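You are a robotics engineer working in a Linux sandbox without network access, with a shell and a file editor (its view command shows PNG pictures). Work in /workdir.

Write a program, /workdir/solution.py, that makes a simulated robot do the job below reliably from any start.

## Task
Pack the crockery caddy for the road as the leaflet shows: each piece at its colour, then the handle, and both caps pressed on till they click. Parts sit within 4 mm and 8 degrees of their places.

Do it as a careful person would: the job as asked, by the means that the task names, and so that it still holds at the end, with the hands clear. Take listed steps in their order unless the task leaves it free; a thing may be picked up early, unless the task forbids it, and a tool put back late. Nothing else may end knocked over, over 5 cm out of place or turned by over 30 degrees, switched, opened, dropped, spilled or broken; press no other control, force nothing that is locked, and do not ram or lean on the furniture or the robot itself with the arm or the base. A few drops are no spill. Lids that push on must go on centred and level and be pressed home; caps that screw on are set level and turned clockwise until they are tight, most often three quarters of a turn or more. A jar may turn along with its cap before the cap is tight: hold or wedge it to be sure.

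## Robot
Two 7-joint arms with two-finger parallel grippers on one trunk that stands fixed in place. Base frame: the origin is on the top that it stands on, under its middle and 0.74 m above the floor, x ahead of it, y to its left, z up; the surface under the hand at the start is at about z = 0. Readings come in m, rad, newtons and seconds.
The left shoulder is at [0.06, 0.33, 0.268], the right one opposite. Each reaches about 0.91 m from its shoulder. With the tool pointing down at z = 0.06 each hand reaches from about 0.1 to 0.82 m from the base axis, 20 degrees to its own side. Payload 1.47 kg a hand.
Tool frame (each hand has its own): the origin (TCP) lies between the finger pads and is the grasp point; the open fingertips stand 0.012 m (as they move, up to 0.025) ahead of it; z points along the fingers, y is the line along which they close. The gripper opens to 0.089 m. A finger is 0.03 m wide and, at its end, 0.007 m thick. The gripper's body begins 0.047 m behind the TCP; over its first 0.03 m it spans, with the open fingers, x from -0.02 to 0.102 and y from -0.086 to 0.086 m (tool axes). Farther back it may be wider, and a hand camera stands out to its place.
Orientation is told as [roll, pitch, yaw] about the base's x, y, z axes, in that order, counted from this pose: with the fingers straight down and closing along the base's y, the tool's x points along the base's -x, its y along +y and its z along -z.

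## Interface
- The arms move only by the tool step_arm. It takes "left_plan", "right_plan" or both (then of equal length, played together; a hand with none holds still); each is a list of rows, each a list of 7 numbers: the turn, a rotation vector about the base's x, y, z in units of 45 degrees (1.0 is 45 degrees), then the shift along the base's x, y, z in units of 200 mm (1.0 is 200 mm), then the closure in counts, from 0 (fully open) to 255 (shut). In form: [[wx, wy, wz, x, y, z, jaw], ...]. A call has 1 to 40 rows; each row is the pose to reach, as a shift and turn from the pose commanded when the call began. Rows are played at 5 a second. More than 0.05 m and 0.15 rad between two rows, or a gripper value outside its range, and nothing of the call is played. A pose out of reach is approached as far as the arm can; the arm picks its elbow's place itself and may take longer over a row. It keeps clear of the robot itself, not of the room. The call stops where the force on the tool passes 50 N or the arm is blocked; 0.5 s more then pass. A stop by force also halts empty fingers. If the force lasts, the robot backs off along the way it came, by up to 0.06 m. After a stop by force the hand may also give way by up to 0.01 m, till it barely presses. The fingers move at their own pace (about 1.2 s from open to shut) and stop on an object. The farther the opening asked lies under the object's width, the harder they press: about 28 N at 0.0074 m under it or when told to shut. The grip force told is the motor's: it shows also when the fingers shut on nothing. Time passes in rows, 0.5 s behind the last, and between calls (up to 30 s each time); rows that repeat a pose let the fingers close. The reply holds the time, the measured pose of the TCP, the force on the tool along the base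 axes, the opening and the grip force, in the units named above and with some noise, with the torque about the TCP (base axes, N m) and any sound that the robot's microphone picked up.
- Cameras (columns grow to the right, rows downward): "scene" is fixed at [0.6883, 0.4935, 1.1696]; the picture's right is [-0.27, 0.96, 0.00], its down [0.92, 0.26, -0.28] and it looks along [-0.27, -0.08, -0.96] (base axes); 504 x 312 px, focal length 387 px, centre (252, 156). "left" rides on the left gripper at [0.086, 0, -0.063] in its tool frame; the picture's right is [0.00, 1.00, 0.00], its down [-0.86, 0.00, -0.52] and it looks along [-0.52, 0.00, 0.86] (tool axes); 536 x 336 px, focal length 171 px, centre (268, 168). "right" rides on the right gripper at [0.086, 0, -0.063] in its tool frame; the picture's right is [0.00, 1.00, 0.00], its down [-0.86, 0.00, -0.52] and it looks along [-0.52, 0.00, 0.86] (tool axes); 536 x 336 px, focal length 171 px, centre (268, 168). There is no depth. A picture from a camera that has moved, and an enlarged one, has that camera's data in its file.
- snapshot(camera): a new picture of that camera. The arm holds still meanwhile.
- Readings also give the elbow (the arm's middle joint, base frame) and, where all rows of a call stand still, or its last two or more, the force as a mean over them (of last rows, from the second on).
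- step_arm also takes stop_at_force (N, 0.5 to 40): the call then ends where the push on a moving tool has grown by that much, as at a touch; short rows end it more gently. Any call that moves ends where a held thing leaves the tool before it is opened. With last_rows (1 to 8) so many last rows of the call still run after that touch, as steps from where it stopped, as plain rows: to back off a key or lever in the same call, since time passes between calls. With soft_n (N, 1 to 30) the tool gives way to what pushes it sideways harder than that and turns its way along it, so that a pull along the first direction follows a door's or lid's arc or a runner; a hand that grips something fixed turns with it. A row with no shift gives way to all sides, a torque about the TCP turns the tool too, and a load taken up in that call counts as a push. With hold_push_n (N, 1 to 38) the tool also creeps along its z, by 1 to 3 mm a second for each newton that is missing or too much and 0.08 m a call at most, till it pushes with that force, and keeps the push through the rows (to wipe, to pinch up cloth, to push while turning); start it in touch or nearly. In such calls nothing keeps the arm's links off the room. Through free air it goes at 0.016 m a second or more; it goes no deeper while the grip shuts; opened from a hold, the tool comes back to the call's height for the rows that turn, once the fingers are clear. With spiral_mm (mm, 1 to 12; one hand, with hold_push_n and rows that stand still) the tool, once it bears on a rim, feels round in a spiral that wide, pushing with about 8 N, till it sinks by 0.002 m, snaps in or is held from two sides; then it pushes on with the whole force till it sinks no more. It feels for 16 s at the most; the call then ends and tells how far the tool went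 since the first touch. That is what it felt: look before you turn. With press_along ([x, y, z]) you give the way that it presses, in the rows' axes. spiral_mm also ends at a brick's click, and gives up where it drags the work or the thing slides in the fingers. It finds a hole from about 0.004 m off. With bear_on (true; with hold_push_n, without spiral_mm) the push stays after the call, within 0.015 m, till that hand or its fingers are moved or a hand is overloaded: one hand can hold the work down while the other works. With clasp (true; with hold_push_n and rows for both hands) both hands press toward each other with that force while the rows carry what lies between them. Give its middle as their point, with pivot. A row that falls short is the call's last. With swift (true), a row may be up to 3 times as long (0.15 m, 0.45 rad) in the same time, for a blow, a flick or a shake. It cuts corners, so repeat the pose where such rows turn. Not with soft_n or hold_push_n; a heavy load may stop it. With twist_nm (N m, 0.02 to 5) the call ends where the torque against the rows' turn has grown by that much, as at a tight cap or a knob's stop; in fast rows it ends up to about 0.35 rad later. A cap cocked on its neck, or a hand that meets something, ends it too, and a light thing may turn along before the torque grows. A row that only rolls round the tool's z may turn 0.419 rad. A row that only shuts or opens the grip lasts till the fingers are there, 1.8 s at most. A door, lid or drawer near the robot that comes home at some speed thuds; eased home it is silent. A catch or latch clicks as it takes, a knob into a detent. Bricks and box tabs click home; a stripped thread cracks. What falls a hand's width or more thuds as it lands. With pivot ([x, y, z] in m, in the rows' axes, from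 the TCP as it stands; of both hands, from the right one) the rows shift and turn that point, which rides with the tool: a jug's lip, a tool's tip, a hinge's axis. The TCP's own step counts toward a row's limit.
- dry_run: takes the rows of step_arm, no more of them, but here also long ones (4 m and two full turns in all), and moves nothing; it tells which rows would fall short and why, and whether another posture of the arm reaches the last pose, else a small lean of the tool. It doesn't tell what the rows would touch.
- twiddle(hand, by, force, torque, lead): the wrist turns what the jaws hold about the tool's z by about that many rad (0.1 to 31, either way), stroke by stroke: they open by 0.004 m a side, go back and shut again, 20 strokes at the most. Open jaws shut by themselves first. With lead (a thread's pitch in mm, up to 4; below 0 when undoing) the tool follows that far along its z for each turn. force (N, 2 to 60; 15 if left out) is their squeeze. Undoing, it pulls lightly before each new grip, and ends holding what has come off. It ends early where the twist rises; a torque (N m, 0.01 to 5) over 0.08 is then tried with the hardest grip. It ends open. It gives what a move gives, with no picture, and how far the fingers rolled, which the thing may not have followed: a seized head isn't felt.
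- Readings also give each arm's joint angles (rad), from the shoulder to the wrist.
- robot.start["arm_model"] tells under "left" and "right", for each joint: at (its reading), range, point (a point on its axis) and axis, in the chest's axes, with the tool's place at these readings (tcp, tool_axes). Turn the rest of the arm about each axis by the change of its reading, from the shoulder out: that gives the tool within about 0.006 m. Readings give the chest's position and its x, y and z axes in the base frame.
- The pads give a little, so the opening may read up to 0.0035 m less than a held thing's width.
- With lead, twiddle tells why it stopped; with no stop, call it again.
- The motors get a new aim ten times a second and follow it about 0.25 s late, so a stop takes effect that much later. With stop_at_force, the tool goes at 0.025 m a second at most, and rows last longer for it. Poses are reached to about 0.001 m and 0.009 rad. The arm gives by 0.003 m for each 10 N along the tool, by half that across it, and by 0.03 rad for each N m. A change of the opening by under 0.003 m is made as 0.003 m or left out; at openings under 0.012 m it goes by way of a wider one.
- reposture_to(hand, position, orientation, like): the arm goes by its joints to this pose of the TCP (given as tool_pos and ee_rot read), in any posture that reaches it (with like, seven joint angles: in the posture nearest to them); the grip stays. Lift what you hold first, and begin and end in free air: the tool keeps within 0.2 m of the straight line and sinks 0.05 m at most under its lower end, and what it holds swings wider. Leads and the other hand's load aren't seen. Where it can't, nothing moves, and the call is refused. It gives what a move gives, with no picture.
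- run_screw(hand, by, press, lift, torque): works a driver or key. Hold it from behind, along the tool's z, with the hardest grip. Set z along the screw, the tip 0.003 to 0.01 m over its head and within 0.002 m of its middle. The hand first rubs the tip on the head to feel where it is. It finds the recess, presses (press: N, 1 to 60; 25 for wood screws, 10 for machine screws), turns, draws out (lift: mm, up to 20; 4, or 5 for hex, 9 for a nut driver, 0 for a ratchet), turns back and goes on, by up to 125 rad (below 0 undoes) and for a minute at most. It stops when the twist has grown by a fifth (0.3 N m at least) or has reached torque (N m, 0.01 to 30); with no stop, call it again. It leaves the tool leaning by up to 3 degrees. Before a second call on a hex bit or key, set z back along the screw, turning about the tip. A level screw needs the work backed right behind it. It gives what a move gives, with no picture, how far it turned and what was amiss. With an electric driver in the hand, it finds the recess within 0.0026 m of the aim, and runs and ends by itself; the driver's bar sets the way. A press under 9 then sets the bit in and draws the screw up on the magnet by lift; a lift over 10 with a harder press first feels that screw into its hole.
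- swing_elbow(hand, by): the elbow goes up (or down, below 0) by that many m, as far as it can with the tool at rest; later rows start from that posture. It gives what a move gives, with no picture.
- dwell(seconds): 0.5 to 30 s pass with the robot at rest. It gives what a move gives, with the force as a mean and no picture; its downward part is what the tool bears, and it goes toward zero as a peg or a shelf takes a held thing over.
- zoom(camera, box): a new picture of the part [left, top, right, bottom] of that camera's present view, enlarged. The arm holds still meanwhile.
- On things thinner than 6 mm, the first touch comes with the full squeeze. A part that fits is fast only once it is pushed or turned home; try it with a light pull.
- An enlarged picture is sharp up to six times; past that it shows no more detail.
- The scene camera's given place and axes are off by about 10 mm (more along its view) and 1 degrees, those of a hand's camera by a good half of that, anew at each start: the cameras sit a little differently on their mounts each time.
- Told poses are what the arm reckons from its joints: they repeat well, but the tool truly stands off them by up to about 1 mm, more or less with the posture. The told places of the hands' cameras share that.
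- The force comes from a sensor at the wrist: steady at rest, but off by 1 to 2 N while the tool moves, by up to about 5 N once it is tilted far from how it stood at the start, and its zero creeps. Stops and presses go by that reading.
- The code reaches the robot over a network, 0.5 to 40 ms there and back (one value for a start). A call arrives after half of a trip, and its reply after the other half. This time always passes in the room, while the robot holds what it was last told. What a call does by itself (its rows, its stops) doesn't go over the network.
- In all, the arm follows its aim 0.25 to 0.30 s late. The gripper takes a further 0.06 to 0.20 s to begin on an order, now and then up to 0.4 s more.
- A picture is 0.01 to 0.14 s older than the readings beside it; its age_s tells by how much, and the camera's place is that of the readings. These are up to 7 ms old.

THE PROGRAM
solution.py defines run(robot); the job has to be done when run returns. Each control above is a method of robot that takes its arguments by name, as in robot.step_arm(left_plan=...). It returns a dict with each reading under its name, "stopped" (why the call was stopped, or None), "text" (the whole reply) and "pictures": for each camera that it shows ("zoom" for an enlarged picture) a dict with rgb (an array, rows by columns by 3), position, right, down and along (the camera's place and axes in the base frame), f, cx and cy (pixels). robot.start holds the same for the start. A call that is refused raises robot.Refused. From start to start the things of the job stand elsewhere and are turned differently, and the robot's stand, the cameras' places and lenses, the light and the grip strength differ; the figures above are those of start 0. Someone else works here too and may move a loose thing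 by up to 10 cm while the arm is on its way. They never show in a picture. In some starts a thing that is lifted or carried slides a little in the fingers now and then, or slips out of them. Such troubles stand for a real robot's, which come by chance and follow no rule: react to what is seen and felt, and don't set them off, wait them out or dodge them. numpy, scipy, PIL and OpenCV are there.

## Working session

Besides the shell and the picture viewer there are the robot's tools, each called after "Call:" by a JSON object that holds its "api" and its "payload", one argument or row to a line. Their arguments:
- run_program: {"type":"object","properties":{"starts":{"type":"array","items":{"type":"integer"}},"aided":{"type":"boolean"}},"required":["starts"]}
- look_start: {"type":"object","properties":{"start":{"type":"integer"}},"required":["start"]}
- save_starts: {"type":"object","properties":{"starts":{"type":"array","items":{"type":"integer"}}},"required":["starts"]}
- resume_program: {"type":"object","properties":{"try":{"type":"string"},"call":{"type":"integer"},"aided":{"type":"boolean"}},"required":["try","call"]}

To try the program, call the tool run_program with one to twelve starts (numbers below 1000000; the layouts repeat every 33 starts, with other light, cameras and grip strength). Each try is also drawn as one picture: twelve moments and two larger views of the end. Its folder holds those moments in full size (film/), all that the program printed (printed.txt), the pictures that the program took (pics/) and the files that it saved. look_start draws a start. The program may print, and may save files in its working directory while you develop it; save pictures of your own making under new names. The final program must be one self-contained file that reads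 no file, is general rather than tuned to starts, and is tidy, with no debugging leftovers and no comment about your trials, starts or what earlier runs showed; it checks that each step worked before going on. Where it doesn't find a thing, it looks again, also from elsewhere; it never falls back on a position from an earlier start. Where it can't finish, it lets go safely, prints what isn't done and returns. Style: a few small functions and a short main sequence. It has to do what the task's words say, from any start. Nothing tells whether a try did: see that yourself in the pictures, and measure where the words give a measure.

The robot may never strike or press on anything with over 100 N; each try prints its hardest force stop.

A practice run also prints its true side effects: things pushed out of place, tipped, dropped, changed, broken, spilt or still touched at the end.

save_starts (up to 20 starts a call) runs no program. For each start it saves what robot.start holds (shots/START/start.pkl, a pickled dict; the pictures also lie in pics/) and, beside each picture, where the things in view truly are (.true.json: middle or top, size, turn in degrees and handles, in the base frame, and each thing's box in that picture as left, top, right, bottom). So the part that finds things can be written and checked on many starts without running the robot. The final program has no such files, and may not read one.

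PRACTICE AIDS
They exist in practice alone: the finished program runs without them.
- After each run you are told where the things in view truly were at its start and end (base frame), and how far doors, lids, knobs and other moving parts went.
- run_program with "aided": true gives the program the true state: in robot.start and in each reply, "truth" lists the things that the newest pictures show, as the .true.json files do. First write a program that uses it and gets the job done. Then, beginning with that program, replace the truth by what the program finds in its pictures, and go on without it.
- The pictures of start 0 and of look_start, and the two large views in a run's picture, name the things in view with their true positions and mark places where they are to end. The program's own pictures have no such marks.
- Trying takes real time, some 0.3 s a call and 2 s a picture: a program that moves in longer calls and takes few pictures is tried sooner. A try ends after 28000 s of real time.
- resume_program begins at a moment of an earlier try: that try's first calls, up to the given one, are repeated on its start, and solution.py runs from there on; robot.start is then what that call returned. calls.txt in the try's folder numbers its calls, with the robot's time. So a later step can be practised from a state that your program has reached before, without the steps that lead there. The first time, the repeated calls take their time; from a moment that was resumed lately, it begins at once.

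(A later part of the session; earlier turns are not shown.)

```bash
cd /workdir; cat src/f_cell.py
```

```text
# ---------------------------------------------------------------- the work

LOOKOUTS = dict(right=[((.36, -.12, .28), -2.9, .1), ((.30, .10, .28), -4.5, 0), ((.33, .20, .28), -3.0, -.2),
                       ((.28, .22, .28), -1.4, .35), ((.27, .12, .28), .2, 0), ((.25, -.05, .30), -1.5, .2)],
                left=[((.28, .72, .32), -1.57, .2), ((.42, .62, .30), -3.14, 0), ((.38, .47, .30), -4.7, 0),
                      ((.40, .18, .30), -4.7, 0), ((.42, 0, .30), -3.6, 0), ((.43, .30, .28), -3.14, 0),
                      ((.38, .42, .30), -1.3, 0)])
CHECKS = [LOOKOUTS["left"][k] for k in (3, 5, 6)]
TILES = ([20, 0, 288, 168], [248, 0, 516, 168], [134, 110, 402, 278])
GRIPPED = (.002, .002, .002, 1e-5, 1e-5, 1e-5)  # how far a held thing may be off, in the level tool's frame
SLID = (.0002, .001, .006, 1e-5, 1e-5, 1e-5)
TILTED = (.0005, .001, .006, .05, .08, .01)
IN_SEAT = (.004, .004, .002, .07, .07, .1)      # and a standing thing, in its own
IN_SLOT = (.004, .004, .002, 1e-5, .07, .1)     # a plate's roll does not show
EDGE_ON = (.004, 1e-5, .0002, 1e-5, .001, .1)   # seen from its edge, a plate only shows a shift across
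ASKEW = (.03, .03, .003, 1e-5, .05, .5)         # a plate that has been moved may stand higher or lean otherwise
# A plate is led down its slot's wall with its foot toward that wall, so that it stays upright.
TO_WALL = frame((0, -.0027, .033), (-.03, 0, 0)) @ frame((0, 0, -.033))
NEAR = .05      # the hand looks from this far above its grasp
GIVE, SINK = .00015, .0003      # how far the arm gives for each newton, sideways and along the tool
AROUND = (-.13, -.13, .13, .13)     # where a thing that has been moved is looked for first
TRIES = 4
TAPS = lathe((.0009, 0), n=6), lathe((.0018, 0), n=12), lathe((.0027, 0), n=18)     # where to feel for a hole
PRESSES = [Grip((0, np.copysign(.014, lean) * np.cos(lean), CAP_TOP + .014 * np.sin(abs(lean))), 0, 0, 0, (-lean,))
           for lean in (.17, -.17, .34, -.34, .5, -.5)]     # with the edge of the shut fingertips


class Cell:
    """The robot, and what it knows of the things on the table."""

    def __init__(self, robot):
        self.robot = robot
        self.arms = [Arm(robot, side) for side in LOOKOUTS]
        self.arms[0].other, self.arms[1].other = self.arms[::-1]
        self.arm = self.arms[1]     # the one at work; the other is parked
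        self.steps = steps()
        self.plates, *_, (self.handle,), self.caps = self.steps
        self.caddy, self.rack = Thing("caddy", caddy()), Thing("plate rack", RACK)
        self.parts = [thing for step in self.steps for thing in step]
        self.sought = [Thing("leaflet", leaflet()), Thing("spoon stand", stand())] + self.parts
        self.held = self.grip = self.hold = self.origin = self.bias = None
        self.surveys = 0

    def blockers(self, *but):
        things = [thing for thing in [self.caddy, self.rack] + self.sought if thing.pose is not None and thing not in but]
        return [arm.foot for arm in self.arms] + [planes for thing in things for planes in thing.solids()]

    def goal(self, thing):
        return self.caddy.pose @ (TO_WALL @ thing.seat if thing in self.plates else thing.seat)

    def place(self, thing, pose):
        """Takes note of where a thing is; what is packed goes with the caddy."""
        for part in self.parts:
            if thing is self.caddy and part.packed:
                part.pose = pose @ inv(thing.pose) @ part.pose
        thing.pose = pose

    def plan(self, thing, goal, without=()):
        return plan_take(self.arms, thing, goal, self.blockers(thing, *without), self.arm)

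    # ------------------------------------------------------------ getting about

    def outline(self):
        """Points on the hand and on what it holds, in the tool frame."""
        if not self.held:
            return hand_points(self.arm.opening)
        return np.r_[hand_points(self.grip.width), apply(inv(self.hold), self.held.shape.bulk)]

    def is_holding(self):
        return self.held is not None and self.arm.width > max(self.grip.width / 2, self.grip.width - .006)

    def check_hold(self):
        if self.held and not self.is_holding():
            raise Trouble("it slipped out of the fingers")

    def rise(self, height=None):
        """Goes straight up, gently at first, to this height or else clear of everything."""
        arm, start = self.arm, self.arm.pose
        up = TRAVEL - apply(start, self.outline())[:, 2].min() if height is None else height - start[2, 3]
        stopped = up > 0 and (arm.move(lifted(start, min(up, .03)), stride=.01) or up > .03 and arm.move(lifted(start, up)))
        self.check_hold()
        if stopped:
            raise Trouble("the hand was stopped on its way up")

    def travel(self, posture, height=None):
        """Goes to the posture over everything; or, given a height, keeps low and ends about that high under it."""
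        arm, points, solids = self.arm, self.outline(), self.blockers(self.held) + surroundings(self.arm)
        low = height and low_route(arm, posture, height, points, solids)
        note("  low", [int(1000 * apply(tool, points)[:, 2].min()) for tool in arm.forward(np.array(low))[0]] if low else None) if height else 0
        self.rise(arm.forward(low[0][None])[0][0, 2, 3] if low else None)
        for stop in low[1:] if low else high_route(arm, posture, points, solids):
            stopped = arm.swing(stop)
            self.check_hold()
            if stopped:
                raise Trouble("the arm was stopped on its way")

    def use(self, arm):
        if arm is not self.arm:
            self.travel(self.arm.parked)
            self.arm = arm

    # ------------------------------------------------------------ looking

    def look(self, *subjects, boxes=()):
        """A picture from the working hand, and enlargements of these boxes and sets of points."""
        arm = self.arm
        wide = View(self.robot.snapshot(camera=arm.side)["pictures"][arm.side], arm, True)
        boxes = list(boxes) + [wide.box_round(points) for points in subjects if wide.shows(points) > .1]
        return [wide] + [View(self.robot.zoom(camera=arm.side, box=b)["pictures"]["zoom"], arm, False) for b in boxes]

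    def tour(self, arm, lookouts, *subjects, boxes=(), aside=0):
        views = []
        self.use(arm)
        for at, yaw, tilt in lookouts:
            pose = tool_pose(np.add(at, (.03 * aside, 0, .04 * aside)), yaw + .3 * aside, tilt)
            try:
                self.travel(arm.posture(pose[None])[0][0])
            except Trouble as trouble:
                print("a lookout is out of reach:", trouble)
            views += self.look(*subjects, boxes=boxes)
        return views

    def calibrate(self, arm, views):
        """Sets the camera's colours by the table, and its place on the hand by the caddy."""
        balance(arm, views)
        outlines = self.caddy.shape.outlines
        for pose in candidates(self.caddy.shape, [view for view in views if view.wide], TABLE, []):
            pose = fit(outlines, pose, views, reaches=(.02, .015) + COARSE, arm=arm)
            if support(outlines, pose, views) > FOUND:
                for view in views:
                    view.develop()
                return pose
            arm.mount = np.eye(4)
        raise Trouble("the caddy is not to be seen")

    def is_there(self, thing, views, slack=IN_SEAT):
        """Whether the pictures show the thing near where it is known to be; if so, that is corrected."""
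        if thing.pose is None:
            return False
        shape, blockers = thing.shape, self.blockers(thing)
        pose = fit(shape.outlines, thing.pose, views, blockers, np.minimum(shape.slack, slack), COARSE[1:])
        score = support(shape.outlines, pose, views, blockers)
        note("  there", thing.name, (pose[:3, 3] - thing.pose[:3, 3]) * 1000, score)
        if score > FOUND:
            self.place(thing, pose)
        return score > FOUND

    def survey(self):
        """Finds all things from the lookouts of both hands, which differ from one survey to the next."""
        views, first, aside = [], self.caddy.pose is None, self.surveys % 2
        self.surveys += 1
        for arm in self.arms:
            own = self.tour(arm, LOOKOUTS[arm.side], boxes=TILES, aside=aside)
            found = self.calibrate(arm, own) if first else self.caddy.pose
            views += own
        self.caddy.pose = found
        if not first:
            self.find_again(self.caddy, views, TABLE)
        lost = [thing for thing in self.sought if not thing.packed and not self.is_there(thing, views)]
        for thing in lost:
            thing.pose = None
        for thing in lost:
            pose, score = search(thing.shape, views, self.blockers(), TABLE)
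            if not first and thing.shape.falls is not None:
                for fallen in search_fallen(thing.shape, views, self.blockers()):
                    note("  fallen", thing.name, score, fallen[1], None if fallen[0] is None else fallen[0][:3, 2:].T)
                    pose, score = fallen if fallen[1] > score + .08 else (pose, score)
            thing.pose = pose if score > FOUND else None
            note("  search", thing.name, None if pose is None else pose[:3, 3], score) if not first or score < .38 else 0
        plates = np.array([thing.pose for thing in self.plates if self.is_there(thing, views)])    # they hide one another
        if first and len(plates):
            self.rack.pose = frame(plates[:, :3, 3].mean(0) * (1, 1, 0), (0, 0, np.arctan2(*plates[0, 1::-1, 0])))

    def find_again(self, thing, views, area):
        """If the thing is in plain view but no longer where it was, finds it within the area; tells if it did."""
        shape, blockers = thing.shape, self.blockers(thing, *[part for part in self.parts if part.packed and thing is self.caddy])
        if not is_missing(shape, thing.pose, views, blockers):
            return False
        before = support(shape.outlines, thing.pose, views, blockers, .002)
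        pose, score = search(shape, views, blockers, area)
        note("  doubt", thing.name, before, score, None if pose is None else (pose - thing.pose)[:3, 3] * 1000)
        if score > FOUND + before:
            self.place(thing, pose)
        return score > FOUND + before

    def notice_changes(self, views):
        """Whether any loose thing near the hand has been moved; if so, it is found anew."""
        near = [thing for thing in [self.caddy] + self.sought[1:] if thing.pose is not None and not thing.packed
                and thing is not self.held and norm((thing.pose - self.arm.pose)[:2, 3]) < .3]
        changed = [thing for thing in near if self.find_again(thing, views, np.tile(thing.pose[:2, 3], 2) + AROUND)]
        if any(thing in self.plates for thing in changed):    # one picture does not place a plate well
            raise Trouble("a plate is not where it was")
        return bool(changed)

    def has_slid(self, *places):
        """Corrects the hold where the pictures from all these places agree on that; tells if it changed much."""
        arm, shape = self.arm, self.held.shape
        places = [[view.corrected(arm.pose @ self.bias @ inv(view.tool)) for view in views] for views in places]
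        fingers = [solid(apply(arm.pose, np.r_[block])) for block in hand_blocks(arm.width)[:3]]

        def scores(pose):
            return np.array([support(shape.outlines, pose, views, fingers) for views in places])

        pose = before = arm.pose @ inv(self.hold)
        for slack, drops, turns in [(SLID, np.arange(5) * .006, [0]), (TILTED, [0, .006], [0, -.1, .1])]:
            starts = [lifted(arm.pose @ spin("y", turn) @ inv(arm.pose) @ pose, -drop) for drop in drops for turn in turns]
            fits = [fit(shape.outlines, start, sum(places, []), fingers, slack, FINE, level(arm.pose)) for start in starts]
            seen = max(fits, key=lambda seen: scores(seen).min())
            note("  hold", apply(seen - before, np.zeros((1, 3)))[0] * 1000, np.degrees(norm(offset(seen, before)[1])), scores(pose), scores(seen), "TAKEN" * int((scores(seen) > scores(pose) + .12).all()))
            if (scores(seen) > scores(pose) + .12).all():
                pose = seen
        self.hold = inv(pose) @ arm.pose
        return norm(offset(before, pose)[1]) > .05

    # ------------------------------------------------------------ handling

    def reach(self, thing, spot):
        """Brings the open fingers just above the thing, to take it to the spot or else to its place."""
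        for _ in range(3):
            way = self.plan(thing, self.goal(thing) if spot is None else spot)
            if not way:
                raise Trouble("there is no room to take it")
            note(thing.name, way.cost, way.arm.side, "tilt", np.degrees(np.arcsin((thing.pose @ way.hold)[2, 0])))
            self.use(way.arm)
            self.travel(way.posture)
            if self.notice_changes(self.look(boxes=TILES)):
                continue
            self.arm.opening = way.grip.opening
            if self.arm.move(lifted(thing.pose @ way.hold, NEAR), stop_at_force=8):
                raise Trouble("the hand met something")
            views = self.look(thing.points)
            if not self.notice_changes(views):
                if self.is_there(thing, views, EDGE_ON if thing in self.plates else IN_SEAT):
                    return way
                raise Trouble("it is not where it was")
            self.rise()
        raise Trouble("things keep moving")

    def take(self, thing, spot=None):
        """Grips the thing."""
        way = self.reach(thing, spot)
        arm, grip = way.arm, way.grip
        arm.move(lifted(thing.pose @ way.hold, NEAR - .008))
        if arm.move(thing.pose @ way.hold, stop_at_force=6):
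            raise Trouble("the fingers met something")
        arm.grip(0)
        note("  width", arm.width * 1000, grip.width * 1000, arm.force)
        if not max(grip.width - .004, .0015) < arm.width < grip.width + .004:
            raise Trouble("the fingers did not close on it")
        views, blockers = self.look(thing.points), self.blockers(thing)
        if thing is self.handle:    # its hole is in view only now
            self.is_there(thing, views)
        seen = fit(thing.shape.outlines, thing.pose, views, blockers, GRIPPED, FINE, level(arm.pose))
        across = arm.pose[:3, 1] * (arm.pose[:3, 1] @ (seen - thing.pose)[:3, 3])
        note("  bias", (seen - thing.pose)[:3, 3] * 1000, across * 1000, support(thing.shape.outlines, seen, views, blockers))
        if is_missing(thing.shape, seen, views, blockers) and not thing.troubles:
            raise Trouble("it does not seem to be well between the fingers")
        if thing in self.plates:
            thing.shape.slack = ASKEW
        self.held, self.grip, self.origin = thing, grip, frame(across) @ thing.pose
        self.hold, self.bias = inv(self.origin) @ arm.pose, inv(arm.pose) @ self.origin @ inv(seen) @ arm.pose

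    def carry(self, spot=None):
        """Brings the held thing just above the spot, or else above its place, and gives the pictures from there."""
        arm, thing = self.arm, self.held
        for _ in range(TRIES):
            goal = self.goal(thing) if spot is None else spot
            way = plan_put(arm, thing, self.grip, self.hold, goal, self.blockers(thing))
            if not way:
                raise Trouble("there is no room to set it down")
            # A plate would not survive a fall from any height, except into a slot.
            self.travel(way.posture, None if thing in self.plates else (goal @ way.hold)[2, 3] + thing.entry + .04)
            self.hold, thing.pose = way.hold, arm.pose @ inv(way.hold)
            high = self.look(thing.points, self.caddy.points)
            if self.notice_changes(high):
                continue
            stopped = arm.move(lifted(goal @ self.hold, thing.entry + .016), stop_at_force=6)
            self.check_hold()
            thing.pose = arm.pose @ inv(self.hold)
            low = self.look(np.r_[thing.points, apply(goal, thing.shape.points)])
            tilted = thing not in self.plates and self.has_slid(high[:2], low)
            if not tilted and not stopped:
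                return low
        raise Trouble("it does not get near its place")

    def aim(self, views):
        """Corrects the caddy's pose by close pictures of the held thing's ring or slot."""
        thing, outlines = self.held, self.caddy.shape.outlines
        thing.pose, mouth = self.arm.pose @ inv(self.hold), lifted(self.goal(thing), thing.entry)
        for view in views:
            for points, _ in thing.shape.outlines:
                view.blank(apply(thing.pose, points), .002)
        seen = fit(outlines, self.caddy.pose, views, self.blockers(), (.002, .002, .001, 1e-5, 1e-5, .005), FINE, about=frame(mouth[:3, 3]))
        shift = ((seen - self.caddy.pose) @ thing.seat)[:3, 3]
        note("  caddy", shift * 1000, support(outlines, seen, views, self.blockers()))
        self.place(self.caddy, frame(shift * (1, 1, 0)) @ self.caddy.pose)

    def is_in(self, home):
        self.check_hold()
        return (self.arm.pose - home)[2, 3] < min(.6 * self.held.entry, .016)

    def lower(self, home):
        """Goes straight down till the held thing bears."""
        self.arm.move(frame(np.r_[(self.arm.pose - home)[:2, 3], -.002]) @ home, stride=.002, stop_at_force=4)
        note("  down", (self.arm.pose - home)[:3, 3] * 1000, self.arm.force)

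    def sinks_in(self, home):
        """Lowers the held thing, letting a bevel lead it aside; tells whether it went into its place."""
        arm = self.arm
        arm.stay()
        free = arm.force
        self.lower(home)
        if self.is_in(home):
            return True
        for _ in range(10):
            push = arm.force - free
            arm.play([np.r_[1.5 * GIVE * push[:2], max(SINK * (push[2] - 5), -.001)]] * 3)
            note("  ease", (arm.pose - home)[:3, 3] * 1000, arm.force - free)
            if self.is_in(home):
                self.lower(home)
                return self.is_in(home)
        arm.play([(0, 0, SINK * (arm.force - free)[2])] * 3)
        return False

    def feel_for_hole(self):
        """Taps lightly round where the held thing bears, until it meets nothing."""
        arm, up = self.arm, np.array([0, 0, .0015])
        arm.play([up] * 3)
        free, taps = arm.force[2], np.vstack(TAPS)
        for shift in np.diff(taps, axis=0, prepend=0):
            arm.play([shift] * 2 + [shift - 2 * up] * 3)
            note("  tap", shift * 1000, arm.pose[:3, 3] * 1000, arm.force)
            if arm.force[2] < free + 1.5:
                return
            arm.play([2 * up] * 2)

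    def insert(self):
        """Lowers the held thing into its place, feeling for the way in where it has to."""
        arm, thing = self.arm, self.held
        for _ in range(TRIES):
            views = self.carry()
            if thing.seat[2, 3] < SHOULDER:
                self.aim(views)
            home = self.goal(thing) @ self.hold
            arm.move(lifted(home, (arm.pose - home)[2, 3]))
            if self.sinks_in(home):
                return
            self.feel_for_hole()
            if self.sinks_in(home):
                return
        raise Trouble("it does not go into its place")

    def release(self, pose):
        """Lets go of the held thing, which stands at this pose."""
        self.held.pose, self.held = pose, None
        self.arm.grip(self.grip.loose)
        self.rise()

    def set_down(self, spot):
        self.carry(spot)
        home = spot @ self.hold
        self.arm.move(lifted(home, (self.arm.pose - home)[2, 3]))
        if not self.sinks_in(home):
            raise Trouble("something is in the way of setting it down")
        self.release(spot)

    def press(self, cap):
        """Presses the cap down with the shut fingertips, harder and harder, till it clicks."""
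        way = self.plan(replace(cap, grips=PRESSES), cap.pose, [cap])
        if not way:
            raise Trouble("there is no room to press it")
        note("press", way.cost, way.arm.side, np.degrees(np.arcsin((cap.pose @ way.hold)[2, 0])))
        arm = way.arm
        self.use(arm)
        arm.clicked = False
        arm.grip(0)
        self.travel(way.posture)
        arm.move(lifted(cap.pose @ way.hold, .008), stop_at_force=5)
        free = arm.force
        for _ in range(20):
            push = arm.force - free
            if arm.clicked or arm.play([np.r_[GIVE * push[:2], -.0015]] * 3):
                break
            note("  push", (arm.pose - cap.pose @ way.hold)[:3, 3] * 1000, arm.force - free, arm.clicked)
        self.rise()
        if not arm.clicked:
            raise Trouble("it does not click")

    def pack(self, thing):
        self.take(thing)
        self.arm.clicked = False
        self.insert()
        self.release(self.goal(thing))
        if thing in self.caps and not self.arm.clicked:
            self.press(thing)
        thing.packed = True

    def cost_later(self, thing, pose, without=()):
        """What it will cost to pack the thing from this pose, once those before it are in the caddy."""
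        before = self.parts[:self.parts.index(thing)]
        solids = self.blockers(thing, *before, *without)
        solids += [planes for part in before for planes in replace(part, pose=self.goal(part)).solids()]
        way = plan_take(self.arms, replace(thing, pose=pose), self.goal(thing), solids, self.arm)
        return way.cost if way else np.inf

    def set_aside(self, thing):
        """Puts the thing on a free spot from which it can be packed; one that lies may just be turned round."""
        attitudes = UPRIGHT if thing.shape.alike is ROUND else ROUND[::6]
        if thing.pose[2, 2] < .5:
            attitudes = np.r_[attitudes, thing.shape.falls[::3]]
        least, best = np.inf, None
        for spot in free_spots(self.blockers(), self.caddy.pose[:3, 3], attitudes):
            if least > ROOMY and thing not in self.plates and self.plan(thing, spot):
                least, best = min((least, best), (self.cost_later(thing, spot), spot), key=lambda pair: pair[0])
        if best is None:
            raise Trouble("there is no room to take it")
        note("ASIDE", thing.name, best[:2, 3], least)
        self.take(thing, best)
        self.set_down(best)

    def make_room(self, thing):
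        """Sets aside a loose thing that is in the way of packing this one, or else this one."""
        ends = np.array([thing.pose, self.goal(thing)])
        others = [other for other in self.parts if other is not thing and not other.packed and other.pose is not None]
        others.sort(key=lambda other: norm((ends - other.pose)[:, :2, 3], axis=1).min())
        self.set_aside(next((other for k, other in enumerate(others[:4]) if self.plan(thing, ends[1], others[:k + 1])), thing))

    def let_go(self):
        """Sets down what the hand may still hold right where it is, and gets the hand clear."""
        arm = self.arm
        with suppress(Trouble):
            arm.stay()
            if self.is_holding():
                arm.move(lifted(arm.pose, -arm.pose[2, 3]), stop_at_force=4)
            self.held = None
            if arm.opening == 0 and arm.width > .001:
                arm.grip(min(round(arm.width + .01, 3), WIDEST))
            self.rise()

    def recover(self):
        """Puts back what the hand still holds, and looks at everything anew."""
        thing = self.held
        with suppress(Trouble):
            if self.is_holding():
                self.set_down(self.origin)
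        if self.held:
            thing.pose = self.goal(thing)   # it may have fallen right into its place
        self.let_go()
        self.survey()
        if thing and thing.pose is not None and thing not in self.caps:
            thing.packed = norm(apply(thing.pose - self.goal(thing), thing.shape.middle)) < .006

    def sits_right(self, thing, views, step):
        """Measures a packed thing against its place, closely if it is of this step; takes note of where it is if wrong."""
        shape, seat, blockers = thing.shape, self.caddy.pose @ thing.seat, self.blockers(thing)
        seen = fit(shape.outlines, self.goal(thing), views, blockers, IN_SLOT if thing in self.plates else IN_SEAT, COARSE[1:])
        before, score = (support(shape.outlines, pose, views, blockers) for pose in (seat, seen))
        off, lean = norm(apply(seen - seat, shape.middle)), abs(seen[2, 0])
        note("  seated", thing.name, apply(seen - seat, shape.middle)[0] * 1000, np.degrees(offset(seat, seen)[1]), before, score) if thing in self.plates or off > .002 else 0
        if thing in step and step is self.plates and thing.troubles < 2:
            near = off < .0032 and lean < .047
        else:
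            near = off < (.004 if thing in step else .007) or score < before + .15
        if near and score > FOUND / 2:
            return True
        thing.pose = seen
        return False

    def inspect(self, step):
        """Looks at the caddy from three sides; tells whether the step's things sit right, and unpacks those that don't."""
        views = self.tour(self.arms[1], CHECKS, self.caddy.points, *[thing.points for thing in step])
        self.is_there(self.caddy, views)
        for thing in self.parts:
            if thing.packed and not self.sits_right(thing, views, step):
                note("MISPLACED", thing.name)
                print(f"{thing.name}: it does not sit right")
                if thing in step and thing not in self.caps:
                    thing.packed, thing.troubles = False, thing.troubles + 1
        return all(thing.packed for thing in step)


def attempt(cell, action, thing):
    """Does something with a thing; if that goes wrong, says so and gets ready to go on."""
    try:
        action(thing)
    except Trouble as trouble:
        note("TROUBLE", thing.name, trouble)
        print(f"{thing.name}: {trouble}")
        thing.troubles += 1
        cell.recover()


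def clear_corners(cell):
    """Stands elsewhere the things that could not be reached once the caddy fills up."""
    for thing in cell.parts:
        if thing not in cell.plates and thing.pose is not None and np.isinf(cell.cost_later(thing, thing.pose, cell.parts)):
            attempt(cell, cell.set_aside, thing)


def pack_next(cell, left):
    """Packs the first of these things that there is room for; else finds the first one or makes room for it."""
    thing = next((thing for thing in left if thing.pose is not None and cell.plan(thing, cell.goal(thing))), None)
    if thing:
        attempt(cell, cell.pack, thing)
    elif left[0].pose is None:
        left[0].troubles += 1
        cell.survey()
    else:
        attempt(cell, cell.make_room, left[0])


def do_step(cell, step):
    """Packs the things of a step and checks that they sit right."""
    for _ in range(3 * len(step) + TRIES):
        left = [thing for thing in step if not thing.packed]
        if any(thing.troubles > TRIES for thing in left):
            break
        pack_next(cell, left)
        if all(thing.packed for thing in step) and cell.inspect(step):
            return
    raise Trouble("a step could not be finished")


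def run(robot):
    cell = Cell(robot)
    try:
        for arm in cell.arms:
            arm.move(lifted(arm.pose, max(0, .37 - arm.pose[2, 3])))
        cell.survey()
        clear_corners(cell)
        for step in cell.steps:
            do_step(cell, step)
        cell.travel(cell.arm.parked)
    except Trouble as trouble:
        print(trouble)
        cell.let_go()
    print("not done:", ", ".join(thing.name for thing in cell.parts if not thing.packed) or "nothing")
```

```bash
cd /workdir; cat src/dev.py src/x_drop.py; cat t19.py; cat track.py; cat mkhold.py; cat lab.py; cat worlds.py; ls runs | tail -20; ls runs/021_71 | head
```

```text
# ================================================================ practice logging
import pickle as _pickle, time as _time, traceback as _tb, resource as _res
_N = [0, _time.time()]
def _log(name, k, r):
    r = dict(r)
    if r.get('pictures'): r['pictures'] = {c: {a: b for a, b in p.items() if a != 'rgb'} for c, p in r['pictures'].items()}
    with open('log.pkl', 'ab') as f: _pickle.dump((name, k, r, _time.time()), f)
    _N[0] += 1
def note(*a):
    def f(x):
        if isinstance(x, np.ndarray): return '[' + ' '.join('%.1f' % v if abs(x).max() > .99 else '%.3f' % v for v in x.ravel()) + ']'
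        return '%.3f' % x if isinstance(x, (float, np.floating)) else str(x)
    with open('notes.txt', 'a') as o: o.write('%4d ' % (_N[0] - 1) + ' '.join(map(f, a)) + '\n')
class _Spy:
    def __init__(s, robot):
        s._r = robot; s.start = robot.start; s.Refused = robot.Refused
        _log('start', {}, robot.start)
    def __getattr__(s, name):
        f = getattr(s._r, name)
        def call(**k):
            try:
                r = f(**k)
            except s._r.Refused as e:
                _log(name, k, {'refused': str(e)}); print('REFUSED', _N[0] - 1, name, str(e)[:200]); raise
            _log(name, k, r)
            if 'leant' in r['text']: print('LEANT', _N[0] - 1)
            return r
        return call
_run = run
def run(robot):
    try:
        _run(_Spy(robot))
    except Exception:
        print(_tb.format_exc()[-330:])
    finally:
        print('real s', round(_time.time() - _N[1]), 'cpu s', round(_time.process_time()), 'MB', _res.getrusage(_res.RUSAGE_SELF).ru_maxrss // 1024)


# ================================================================ practice: own test drops, to try the recovery
_rng = np.random.default_rng(int(_time.time() * 1000) % 100000)
_dropped = set()
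_travel = Cell.travel
def _travel_drop(self, posture, height=None):
    thing = self.held
    if not height or thing.name in _dropped or not any(k in thing.name for k in DROPS) or _rng.random() > DROP_CHANCE:
        return _travel(self, posture, height)
    _dropped.add(thing.name)
    arm, points, solids = self.arm, self.outline(), self.blockers(self.held) + surroundings(self.arm)
    low = low_route(arm, posture, height, points, solids)
    if not low:
        return _travel(self, posture, height)
    tools = arm.forward(np.array(low))[0]
    self.rise(tools[0, 2, 3])
    lengths = norm(np.diff(tools[:, :3, 3], axis=0), axis=1) + .03
    k = _rng.choice(len(lengths), p=lengths / lengths.sum())
    for stop in low[1:k + 1]:
        arm.swing(stop); self.check_hold()
    shift, turn = offset(arm.pose, tools[k + 1])
    n = int(max(norm(shift) / .03, norm(turn) / .12)) + 2
    at = _rng.integers(0, n)
    parts = np.minimum(np.arange(1, at + 5) / n, 1)
    jaw = round(255 * (1 - (self.grip.width + .005) / WIDEST))
    rows = [np.r_[p * turn / (np.pi / 4), p * shift / .2].tolist() + [jaw if j >= at else 255] for j, p in enumerate(parts)]
    arm.order("step_arm", **{arm.side + "_plan": rows})
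    note("DROP", thing.name, arm.pose[:3, 3] * 1000, apply(arm.pose, points)[:, 2].min() * 1000)
    arm.move(lifted(arm.pose, .03)) if False else None
    arm.opening = self.grip.loose; arm.move(lifted(arm.pose, .04)); arm.grip(0)
    raise Trouble("test drop")
Cell.travel = _travel_drop
def do_step(cell, step):
    if step[0] is cell.handle: raise Trouble("end of test")
    for _ in range(4 * len(step) + 2):
        for thing in [t for t in step if not t.packed and (t.troubles > 2 or t.pose is None and t.troubles)]:
            note("GIVEN UP", thing.name); print("GIVEN UP", thing.name); step.remove(thing)
            if thing.pose is None: cell.sought.remove(thing)
        left = [thing for thing in step if not thing.packed]
        if not left: return
        pack_next(cell, left)
DROPS, DROP_CHANCE = ("cup", "spoon", "salt"), 1
_dropped.update(["red egg cup", "blue egg cup"])
import sys,glob,re,numpy as np
from logs import *
for d in sorted(glob.glob(f'runs/{sys.argv[1]}_start*')):
    L=read_log(d); N=open(d+'/notes.txt').read().split('\n'); out=[]
    for k,l in enumerate(N):
        m=re.match(r' *(\d+) DROP (.*?) \[(.*?)\] (\S+)',l)
        if not m: continue
        i=int(m[1]); n=m[2]; p=np.array([float(x) for x in m[3].split()])
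        def tr(a,b):
            T={}
            for x in L[a:b]:
                for t in x[2].get('truth',[]): T[t['name'].replace('picnic ','')]=t
            return T
        A,B=tr(0,i-1),tr(i,i+80); t=B.get(n)
        others=[''.join(w[0] for w in o.split()) for o in B if o!=n and o in A and np.linalg.norm(np.subtract(A[o]['centre'],B[o]['centre']))>.008]
        f=[x for x in N[k:k+40] if '  search '+n in x]; 
        sc=f[0].split()[-1] if f else '-'
        out.append('%s h%.0f>%s %s%s'%(''.join(w[0] for w in n.split()),float(m[4]),'t%d z%.0f d%.0f'%(t['tilt'],t['centre'][2]*1000,np.linalg.norm(np.array(t['centre'][:2])*1000-p[:2])) if t else '?',sc[:4],' +'+','.join(others) if others else ''))
    print(d[-2:],' | '.join(out))
import sys,numpy as np
from logs import *
L=read_log(sys.argv[1]); name=sys.argv[2]; last=None
for i,l in list(enumerate(L))[int(sys.argv[3]):int(sys.argv[4])]:
    r=l[2]
    if 'clock' not in r or 'refused' in r: continue
    t=[t for t in r.get('truth',[]) if t['name']==name]
    s=sys.argv[5] if len(sys.argv)>5 else 'left'
    print(i,l[0][:4],len(l[1].get(s+'_plan',[])),r['clock'],r[s+'_tool_pos'],np.round(r[s+'_ee_rot'],2),'w',r[s+'_width'],r[s+'_gripper_force'],*[(x['centre'],x.get('tilt')) for x in t],r.get('heard') or '',str(r['stopped'] or '')[:60])
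"""Replays runs with the code that made them and saves the state at each in-hand look."""
import sys,pickle,types,numpy as np,os
from logs import *
run=rundir(sys.argv[1]); src=open(run+'/solution.py').read().split('# ================================================================ practice')[0]
G={'note':lambda *a:None,'__name__':'m'}; sys.modules['m']=types.ModuleType('m'); exec(src,G)
class Stop(Exception): pass
class Replay:
    class Refused(Exception): pass
    def __init__(s): s.L=read_log(run); s.start=s.L[0][2]; s.i=0
    def __getattr__(s,name):
        def call(**k):
            s.i+=1
            if s.i>=len(s.L) or s.L[s.i][0]!=name: raise Stop(s.i,name)
            if 'refused' in s.L[s.i][2]: raise s.Refused(s.L[s.i][2]['refused'])
            return s.L[s.i][2]
        return call
r=Replay(); S=[]
def spy(name):
    f=getattr(G['Cell'],name)
    def g(c,*a,**k):
        S.append(dict(what=name,i=r.i,side=c.arm.side,held=c.held and c.held.name,hold=c.hold,bias=c.bias,origin=c.origin,grip=c.grip and c.grip.width,
            cal={x.side:(x.gain,x.mount) for x in c.arms},poses={t.name:t.pose for t in [c.caddy,c.rack]+c.sought},packed=[t.name for t in c.parts if t.packed]))
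        out=f(c,*a,**k); S[-1]['end']=r.i
        return out
    setattr(G['Cell'],name,g)
for n in sys.argv[2:]: spy(n)
try: G['run'](r)
except Stop as e: print('parted',e)
print(run,r.i,len(r.L),len(S)); pickle.dump(S,open(f'v/states_{os.path.basename(run)}.pkl','wb'))
import pickle,types,json,time,glob,sys,os
import numpy as np
def note(*a): print(*[np.round(x,4) if isinstance(x,(np.ndarray,float)) else x for x in a])
exec(''.join(open(f).read() for f in sorted(glob.glob('/workdir/src/[a-f]_*.py'))))
from mont import mont
np.set_printoptions(precision=4,suppress=True,linewidth=200)
def truth(s):
    T={}
    for c in ('scene','left','right'):
        for t in json.load(open(f'/workdir/shots/{s}/pics/000_{c}.true.json'))['things']: T[t['name'].replace('picnic ','')]=t
    return T
from logs import *
class Views(dict):
    def __init__(s,L,A): s.L,s.A=L,A
    def __missing__(s,i):
        l=s.L[i]; a=s.A[l[1]['camera']]; a.read(readings(s.L,i)); p=list(l[2]['pictures'].values())[0]
        v=View(p,a,l[0]=='snapshot'); v.id=i; v.rgb=p['rgb']; return v
def readings(L,i):
    while 'left_ee_rot' not in L[i][2]: i-=1
    return L[i][2]
def load(run):
    L=read_log(run); robot=types.SimpleNamespace(start=L[0][2])
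    A={s:Arm(robot,s) for s in('left','right')}
    return L,A,Views(L,A)
def draw(v,items,raw=False):
    I=(v.rgb if raw else np.nan_to_num(v.image,nan=90).clip(0,255).astype(np.uint8))[...,::-1].copy()
    for outl,pose in items:
        for X,_ in outl:
            uv,d=v.project(apply(pose,X))
            if d.min()>.01: cv2.polylines(I,[np.clip(cv2.convexHull(uv.astype(np.float32))*16,-1e6,1e6).astype(np.int32)],True,(255,0,255),1,cv2.LINE_AA,4)
    cv2.putText(I,str(getattr(v,'id','')),(3,16),0,.55,(0,255,255))
    return I
def yaw(T): return np.degrees(np.arctan2(T[1,0],T[0,0]))
from lab import *
def world(s):
    for f in sorted(glob.glob(f'v/cal_*_start{s}.pkl'))[::-1]: return pickle.load(open(f,'rb'))[1]
    W=pickle.load(open(f'v/world{s}.pkl','rb')); T=truth(s)
    W['spoon stand']=W['stand']
    for n in W:
        if n.endswith(' spoon'): W[n]=frame(W[n][:3,3],(0,0,np.radians(T[n]['yaw'])))
    c=np.mean([W[k+' plate'][:3,3] for k in COLOURS],0); W['plate rack']=frame((c[0],c[1],0),(0,0,np.radians(yaw(W['red plate']))))
    return W
def cell_for(W,s=0):
    c=Cell(types.SimpleNamespace(start=pickle.load(open(f'shots/{s}/start.pkl','rb'))))
    for t in [c.caddy,c.rack]+c.sought: t.pose=W[t.name]
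    return c
def plot(c,title=''):
    I=np.full((620,760,3),235,np.uint8); P=lambda p:np.c_[(p[:,1]+.32)*600,(p[:,0]+.2)*750].astype(np.int32)
    P=lambda p:np.c_[(p[:,1]+.3)*620,(p[:,0]+.12)*620].astype(np.int32)
    col=dict(red=(0,0,220),yellow=(0,190,230),green=(0,160,0),blue=(220,80,0))
    for t in [c.caddy]+c.sought:
        for X,_ in t.shape.outlines: cv2.polylines(I,[cv2.convexHull(P(apply(t.pose,X)))],True,col.get(t.name.split()[0],(60,60,60)),1)
    cv2.circle(I,tuple(P(np.array([[.06,.33]]))[0].tolist()),38,(0,0,0)); cv2.putText(I,title,(3,16),0,.6,(0,0,0))
    return I[:460]
if __name__=='__main__':
    mont([plot(cell_for(world(s)),str(s)) for s in (0,1,2,3,4,5,6,7,9,10,11)],'v/a.png',3,.8)
018_start7
018_start8
019_start33
019_start37
019_start42
019_start44
019_start45
019_start46
019_start47
019_start50
020_start16
020_start45
020_start46
020_start50
021_start67
021_start68
021_start69
021_start71
021_start73
021_start76ls: cannot access 'runs/021_71': No such file or directory
```

```bash
cd /workdir; cat logs.py replay.py; cat t11.py; cat t18.py; cat pick.py
```

```text
import pickle,glob,os,cv2
class Pic(dict):
    def __missing__(s,k):
        if k!='rgb': raise KeyError(k)
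        return cv2.imread(s['file'])[...,::-1].copy()
def rundir(run): return run if run.startswith('runs') else 'runs/'+run.replace('_','_start')
def read_log(run):
    run=rundir(run); L=[]
    with open(run+'/log.pkl','rb') as f:
        while True:
            try: L.append(pickle.load(f))
            except Exception: break
    files=sorted(glob.glob(run+'/pics/*.png'),key=lambda f:int(os.path.basename(f).split('_')[0]))
    files=[f for f in files if not os.path.basename(f).startswith('000')]
    for l,f in zip([l for l in L[1:] if l[2].get('pictures')],files):
        l[2]['pictures']={c:Pic(p,file=f) for c,p in l[2]['pictures'].items()}
    return L
"""Replays a run's log through the present source; gives the cell at the point where they part."""
from lab import *
import traceback
class Stop(Exception): pass
class Replay:
    class Refused(Exception): pass
    def __init__(s,run,upto=10**9):
        s.L=read_log(run); s.start=s.L[0][2]; s.i=0; s.upto=upto
    def __getattr__(s,name):
        def call(**k):
            s.i+=1
            if s.i>=len(s.L) or s.i>s.upto or s.L[s.i][0]!=name: raise Stop(s.i,name)
            if 'refused' in s.L[s.i][2]: raise s.Refused(s.L[s.i][2]['refused'])
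            return s.L[s.i][2]
        return call
def calibrated(run):
    run=rundir(run); L,A,V=load(run)
    f=f'v/cal_{os.path.basename(run)}.pkl'
    if not os.path.exists(f):
        r=Replay(run); c=Cell(r); [a.move(lifted(a.pose, max(0, .37 - a.pose[2, 3]))) for a in c.arms]; c.survey()
        pickle.dump(({a.side:(a.gain,a.mount) for a in c.arms},{t.name:t.pose for t in [c.caddy,c.rack]+c.sought}),open(f,'wb'))
    cal,W=pickle.load(open(f,'rb'))
    for k,(g,m) in cal.items(): A[k].gain,A[k].mount=g,m
    return L,A,V,W
from t3 import *
from replay import calibrated
import t3
L,A,V,W=calibrated('013_15')
for at,k in [((.425,.877),3),((.425,.877),9),((.5,.3),0),((.25,.6),6),((.45,-.25),9)]:
    c=Dry(types.SimpleNamespace(start=pickle.load(open('shots/0/start.pkl','rb')))); c.out=[]; c.calls=0
    for t in [c.caddy,c.rack]+c.sought: t.pose=W[t.name]
    for a in c.arms: a.joints=a.parked
    for t in c.parts[:8]:
        if t.name!='yellow cup': t.pose,t.packed=c.goal(t),True
        else: t.pose=frame((*at,0))@t.shape.falls[k]
    t0=time.process_time()
    try: do_step(c,c.steps[1])
    except Trouble as e: print(e)
    print(at,k,c.out,round(time.process_time()-t0),flush=True)
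from worlds import *
import lab; lab.note=lambda *a:None
class Dry(Cell):
    def setq(s,q): s.arm.joints=q; s.arm.pose=s.arm.forward(q[None])[0][0]
    def goto(s,pose): s.setq(s.arm.follow(s.arm.joints[None],pose[None])[0][0])
    def travel(s,posture,height=None):
        if height:
            t0=time.process_time(); pts=s.outline()
            low=low_route(s.arm,posture,height,pts,s.blockers(s.held)+surroundings(s.arm)); s.cpu.append(time.process_time()-t0)
            if low:
                J=np.vstack([np.linspace(a,b,8) for a,b in zip(low,low[1:])]); T=s.arm.forward(J)[0]; z=apply(T,pts)[...,2].min(1)
                s.paths.append((s.held.name,T[:,:3,3],z,s.arm.forward(np.array(low))[0][:,:3,3]))
                d=norm(np.diff(T[:,:2,3],axis=0),axis=1)
                s.out.append('%s %d:%d'%(''.join(w[0] for w in s.held.name.split()),len(low)-1,1000*(d@z[1:])/d.sum()))
            else: s.out.append(s.held.name+' HIGH')
        s.setq(posture)
    def take(s,thing,spot=None):
        way=s.plan(thing,s.goal(thing) if spot is None else spot); s.arm=way.arm; s.setq(way.posture); s.goto(thing.pose@way.hold); s.arm.opening=0
        s.held,s.grip,s.hold,s.origin=thing,way.grip,way.hold,thing.pose
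    def carry(s,spot=None):
        goal=s.goal(s.held) if spot is None else spot
        way=plan_put(s.arm,s.held,s.grip,s.hold,goal,s.blockers(s.held)); s.travel(way.posture,None if s.held in s.plates else (goal@way.hold)[2,3]+s.held.entry+.04)
    def insert(s): s.carry()
    def set_down(s,spot): s.carry(spot); s.release(spot)
    def release(s,pose): s.held.pose,s.held=pose,None; s.arm.opening=s.grip.loose
    def press(s,cap): pass
    def inspect(s,step): return True
    def recover(s): s.held=None
def trial(W,name):
    c=Dry(types.SimpleNamespace(start=pickle.load(open('shots/0/start.pkl','rb')))); c.out=[]; c.paths=[]; c.cpu=[]
    for t in [c.caddy,c.rack]+c.sought: t.pose=W[t.name]
    for t in c.plates: t.pose=c.goal(t); t.packed=True
    I=plot(c,str(name))
    clear_corners(c)
    try:
        for g in c.steps[1:]: do_step(c,g)
    except Trouble as e: print(e)
    P=lambda p:np.c_[(p[:,1]+.3)*620,(p[:,0]+.12)*620].astype(np.int32)
    for n,p,z,st in c.paths:
        q=P(p)
        for a,b,h in zip(q,q[1:],z): cv2.line(I,tuple(a.tolist()),tuple(b.tolist()),(0,150,0) if h<.05 else (200,120,0) if h<.095 else (0,140,255) if h<.15 else (0,0,255),1)
        for a in P(st): cv2.circle(I,tuple(a.tolist()),2,(0,0,0),-1)
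    cv2.imwrite(f'v/low{name}.png',I)
    print(name,'cpu %.1f'%np.mean(c.cpu),'; '.join(c.out),'NOT DONE' if not all(t.packed for t in c.parts) else '',flush=True)
if __name__=='__main__':
  for s in map(int,sys.argv[1:]): trial(world(s),s)
import pickle,sys,cv2
from logs import *
from mont import mont
ims=[];cache={}
for a in sys.argv[3:]:
    run,ids=a.split(':'); L=read_log(run)
    for i in map(int,ids.split(',')):
        I=list(L[i][2]['pictures'].values())[0]['rgb'][...,::-1].copy(); cv2.putText(I,f'{run}:{i}',(3,16),0,0.55,(0,255,255),1); ims.append(I)
mont(ims,'/workdir/v/a.png',int(sys.argv[1]),float(sys.argv[2]))
```

```bash
cd /workdir; export OMP_NUM_THREADS=1; python t19.py 021; for s in 71 73 68; do echo == $s; grep -E "TROUBLE|DROP|GIVEN|ASIDE|doubt" runs/021_start$s/notes.txt | cut -c1-130; done
```

```text
67 rc h110>t87 z-712 d399 0.27 | bc h66>t87 z28 d122 0.45 | yc h55>t0 z51 d33 0.64 | gc h75>t87 z28 d172 0.44 | yec h51>t78 z19 d69 0.45 | gec h60>t0 z19 d90 0.61 | rs h94>t90 z6 d121 0.60 | ys h70>t71 z29 d41 0.52 | gs h94>t90 z6 d23 0.60 | bs h95>t0 z81 d25 0.40 | sp h47>? 0.36
68 rc h52>t94 z32 d83 0.43 | bc h146>t87 z28 d148 0.48 | yc h120>t87 z-712 d364 0.17 +gc | sp h54>? 0.38 | yec h63>t78 z19 d121 0.43 | gec h56>t78 z-721 d324 0.21 | rs h87>t100 z17 d104 0.63 | gs h87>t42 z101 d52 0.33
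69 rc h63>t88 z28 d145 0.45 | bc h92>t87 z28 d104 0.52 +rc,gs,bs | yc h87>t87 z28 d58 0.50 | gc h67>t87 z28 d98 0.45 | yec h81>t0 z27 d2 - | gec h48>t0 z19 d78 0.65 | rs h94>t81 z17 d60 0.59 | ys h93>t0 z81 d57 0.56 | sp h35>t0 z31 d78 0.59
71 rc h97>t87 z28 d144 0.39 | bc h67>t87 z28 d106 0.52 | yc h132>t87 z28 d114 0.35 | rs h76>t90 z6 d124 0.52 | gc h122>t47 z59 d18 0.60 | yec h35>t79 z19 d64 0.42 | gec h55>t0 z19 d44 0.61 | ys h88>t90 z6 d138 0.52 | gs h81>t90 z6 d49 0.69 | bs h94>t96 z12 d107 0.66 +yc | sp h35>? -
73 rc h75>t55 z59 d16 0.55 | bc h35>t87 z28 d26 0.41 | yc h35>t0 z43 d84 0.49 | gc h67>t87 z28 d78 0.49 +ys | yec h35>t78 z19 d61 0.40 | gec h61>t0 z19 d78 0.69 | rs h94>t0 z73 d68 0.58 | gs h35>t90 z6 d45 0.75 | bs h80>t87 z10 d57 0.63 | ys h60>t90 z15 d95 0.69 | sp h51>? 0.41
76 rc h85>t34 z49 d26 0.65 | yc h121>t0 z51 d1 - | gc h120>t0 z51 d2 - | yec h52>t78 z19 d59 0.44 | gec h114>t22 z31 d14 0.64 | rs h94>t90 z6 d94 0.48 | ys h56>t87 z10 d35 0.73 | gs h70>t87 z10 d27 0.68 | bs h94>t90 z-734 d407 0.33 | sp h35>? -
== 71
 230 DROP red cup [387.9 372.1 175.4] 96.618
 232 TROUBLE red cup test drop
 342 DROP blue cup [159.4 480.6 144.9] 66.720
 344 TROUBLE blue cup test drop
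 481 DROP yellow cup [280.0 480.4 211.2] 131.646
 483 TROUBLE yellow cup test drop
 567 TROUBLE red cup there is no room to take it
 649 TROUBLE red cup there is no room to take it
 733 GIVEN UP red cup
 733 TROUBLE yellow cup there is no room to take it
 816 TROUBLE yellow cup there is no room to take it
 901 GIVEN UP yellow cup
 901 ASIDE red spoon [0.220 0.740] 0.925
 920 DROP red spoon [216.8 719.0 213.4] 75.522
 922 TROUBLE green cup test drop
1025 DROP green cup [292.7 425.6 201.6] 122.133
1027 TROUBLE green cup test drop
1111 TROUBLE green cup there is no room to take it
1193 GIVEN UP green cup
1241 DROP yellow egg cup [360.1 -0.3 74.4] 35.017
1243 TROUBLE yellow egg cup test drop
1350 DROP green egg cup [439.4 360.7 94.3] 55.303
1352 TROUBLE green egg cup test drop
1688 DROP yellow spoon [379.0 541.2 227.0] 87.787
1690 TROUBLE yellow spoon test drop
1790 DROP green spoon [360.2 478.6 218.1] 80.560
1792 TROUBLE green spoon test drop
1897 DROP blue spoon [380.1 379.9 231.7] 93.549
1899 TROUBLE blue spoon test drop
1984 TROUBLE red spoon there is no room to take it
2067 TROUBLE red spoon there is no room to take it
2152 TROUBLE red spoon there is no room to take it
2234 GIVEN UP red spoon
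2234 TROUBLE yellow spoon there is no room to take it
2319 TROUBLE yellow spoon there is no room to take it
2401 GIVEN UP yellow spoon
2401 ASIDE green spoon [0.340 0.040] 2.089
2431 TROUBLE green spoon there is no room to set it down
2534 ASIDE green spoon [0.340 0.040] 2.089
2578 TROUBLE green spoon something is in the way of setting it down
2586   doubt caddy 0.070 0.108 [99.0 124.1 -0.0]
2586   doubt spoon stand 0.146 0.799 [14.2 104.4 -0.0]
2586   doubt red cup 0.035 0.185 [-11.1 92.6 -25.7]
2586   doubt yellow cup 0.042 0.235 [3.5 44.8 -25.7]
2586   doubt red spoon 0.106 0 None
2586   doubt yellow spoon 0.000 0.255 [-141.8 -45.2 -7.0]
2586   doubt right cap 0.066 0.173 [-1.7 35.4 -0.0]
2590   doubt caddy 0.063 0.100 [97.9 122.7 -0.0]
2590   doubt red cup 0.036 0.232 [-10.8 92.7 -25.7]
2590   doubt yellow cup 0.047 0.196 [-43.1 53.0 -25.7]
2590   doubt red spoon 0.139 0 None
2590   doubt yellow spoon 0.000 0 None
2590   doubt right cap 0.049 0.245 [-3.6 35.7 -0.0]
2598   doubt caddy 0.059 0.213 [-30.5 138.9 0.0]
2598   doubt red cup 0.035 0.269 [-25.0 86.5 -25.7]
2598   doubt yellow cup 0.069 0.155 [123.3 -109.5 -25.7]
2598   doubt green cup 0.029 0.401 [-42.6 109.0 -30.3]
2598   doubt red spoon 0.120 0 None
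2598   doubt right cap 0.068 0.315 [-6.7 41.3 -0.0]
2687   doubt caddy 0.035 0.384 [-33.4 145.2 0.0]
2687 GIVEN UP green spoon
2687 TROUBLE blue spoon there is no room to take it
2770 TROUBLE blue spoon there is no room to take it
2852 GIVEN UP blue spoon
2868 DROP salt pot [480.4 599.9 88.5] 34.893
2870 TROUBLE salt pot test drop
== 73
 228 DROP red cup [218.1 125.1 154.3] 75.165
 230 TROUBLE red cup test drop
 333 TROUBLE red cup the fingers did not close on it
 431   doubt blue cup 0.046 0.709 [-28.2 -50.9 -0.0]
 449 DROP blue cup [88.0 562.0 113.7] 34.774
 451 TROUBLE blue cup test drop
 559 DROP yellow cup [347.4 527.4 113.7] 34.771
 561 TROUBLE yellow cup test drop
 700 DROP green cup [259.8 439.7 146.0] 66.951
 702 TROUBLE green cup test drop
 788 ASIDE red cup [0.263 0.800] 4.360
 836   doubt red cup 0.141 0.203 [-51.7 17.8 -25.7]
 838 TROUBLE red cup the fingers met something
 924 GIVEN UP red cup
 924 ASIDE blue cup [0.322 0.680] 5.988
 937 TROUBLE blue cup the fingers met something
1024 ASIDE blue cup [0.322 0.680] 5.990
1036 TROUBLE blue cup the fingers met something
1122 GIVEN UP blue cup
1122 ASIDE blue cup [0.322 0.680] 5.991
1135 TROUBLE green cup the fingers met something
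1222 ASIDE blue cup [0.322 0.680] 5.985
1234 TROUBLE green cup the fingers met something
1320 GIVEN UP green cup
1370 DROP yellow egg cup [400.4 -159.8 74.7] 34.599
1372 TROUBLE yellow egg cup test drop
1476 DROP green egg cup [476.6 36.6 99.9] 60.988
1478 TROUBLE green egg cup test drop
1633 TROUBLE yellow egg cup there is no room to take it
1717 TROUBLE yellow egg cup there is no room to take it
1799 GIVEN UP yellow egg cup
1821 DROP red spoon [400.2 200.3 232.4] 93.770
1823 TROUBLE red spoon test drop
1956 DROP green spoon [400.5 460.1 172.3] 34.868
1958 TROUBLE green spoon test drop
2062 DROP blue spoon [399.7 400.3 217.1] 80.499
2064 TROUBLE blue spoon test drop
2149 ASIDE yellow spoon [0.480 -0.040] 2.017
2169 DROP yellow spoon [439.6 300.6 117.1] 60.259
2171 TROUBLE yellow spoon test drop
2257 TROUBLE yellow spoon there is no room to take it
2341 TROUBLE yellow spoon there is no room to take it
2423 GIVEN UP yellow spoon
2423 TROUBLE green spoon there is no room to take it
2506 TROUBLE green spoon there is no room to take it
2589 GIVEN UP green spoon
2589 TROUBLE blue spoon there is no room to take it
2674 TROUBLE blue spoon there is no room to take it
2756 GIVEN UP blue spoon
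2776 DROP salt pot [360.8 500.3 103.9] 50.712
2778 TROUBLE salt pot test drop
2865 ASIDE salt pot [0.460 -0.168] 8.943
== 68
 159 TROUBLE green plate it slipped out of the fingers
 322 DROP red cup [420.0 419.1 130.7] 51.650
 324 TROUBLE red cup test drop
 427 DROP blue cup [219.2 425.3 225.3] 146.295
 429 TROUBLE blue cup test drop
 533 DROP yellow cup [459.8 560.0 199.0] 119.750
 535 TROUBLE yellow cup test drop
 618 GIVEN UP yellow cup
 618 TROUBLE red cup there is no room to take it
 701 TROUBLE red cup there is no room to take it
 783 GIVEN UP red cup
 783 ASIDE salt pot [0.340 0.760] 5.442
 804 DROP salt pot [305.0 745.1 107.9] 53.965
 806 TROUBLE blue cup test drop
 918   doubt green cup 0.034 0.046 [-8.1 24.4 -72.2]
 927 TROUBLE green cup there is no room to take it
1010 TROUBLE green cup there is no room to take it
1093 TROUBLE green cup there is no room to take it
1176 GIVEN UP green cup
1226 DROP yellow egg cup [386.1 120.3 102.3] 62.698
1228 TROUBLE yellow egg cup test drop
1337   doubt red cup 0.096 0.372 [26.3 -62.8 -25.7]
1363 DROP green egg cup [467.2 239.7 95.9] 56.020
1365 TROUBLE green egg cup test drop
1449 GIVEN UP green egg cup
1504 DROP red spoon [419.1 280.4 225.7] 86.554
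1506 TROUBLE red spoon test drop
1635   doubt green cup 0.135 0.067 [-12.6 52.7 -72.2]
1645 DROP green spoon [379.5 360.1 225.9] 86.917
1647 TROUBLE green spoon test drop
1742 TROUBLE green spoon the fingers did not close on it
1838 TROUBLE green spoon it is not where it was
1923 GIVEN UP green spoon
1930 TROUBLE blue spoon the hand met something
2018 GIVEN UP blue spoon
2018 TROUBLE red spoon there is no room to take it
2101 TROUBLE red spoon there is no room to take it
2185 GIVEN UP red spoon
2186 TROUBLE salt pot the arm was stopped on its way
2291 TROUBLE salt pot the robot refused a move (it found no way there; nothing moved)
2409 TROUBLE salt pot it slipped out of the fingers
2497 GIVEN UP salt pot
```

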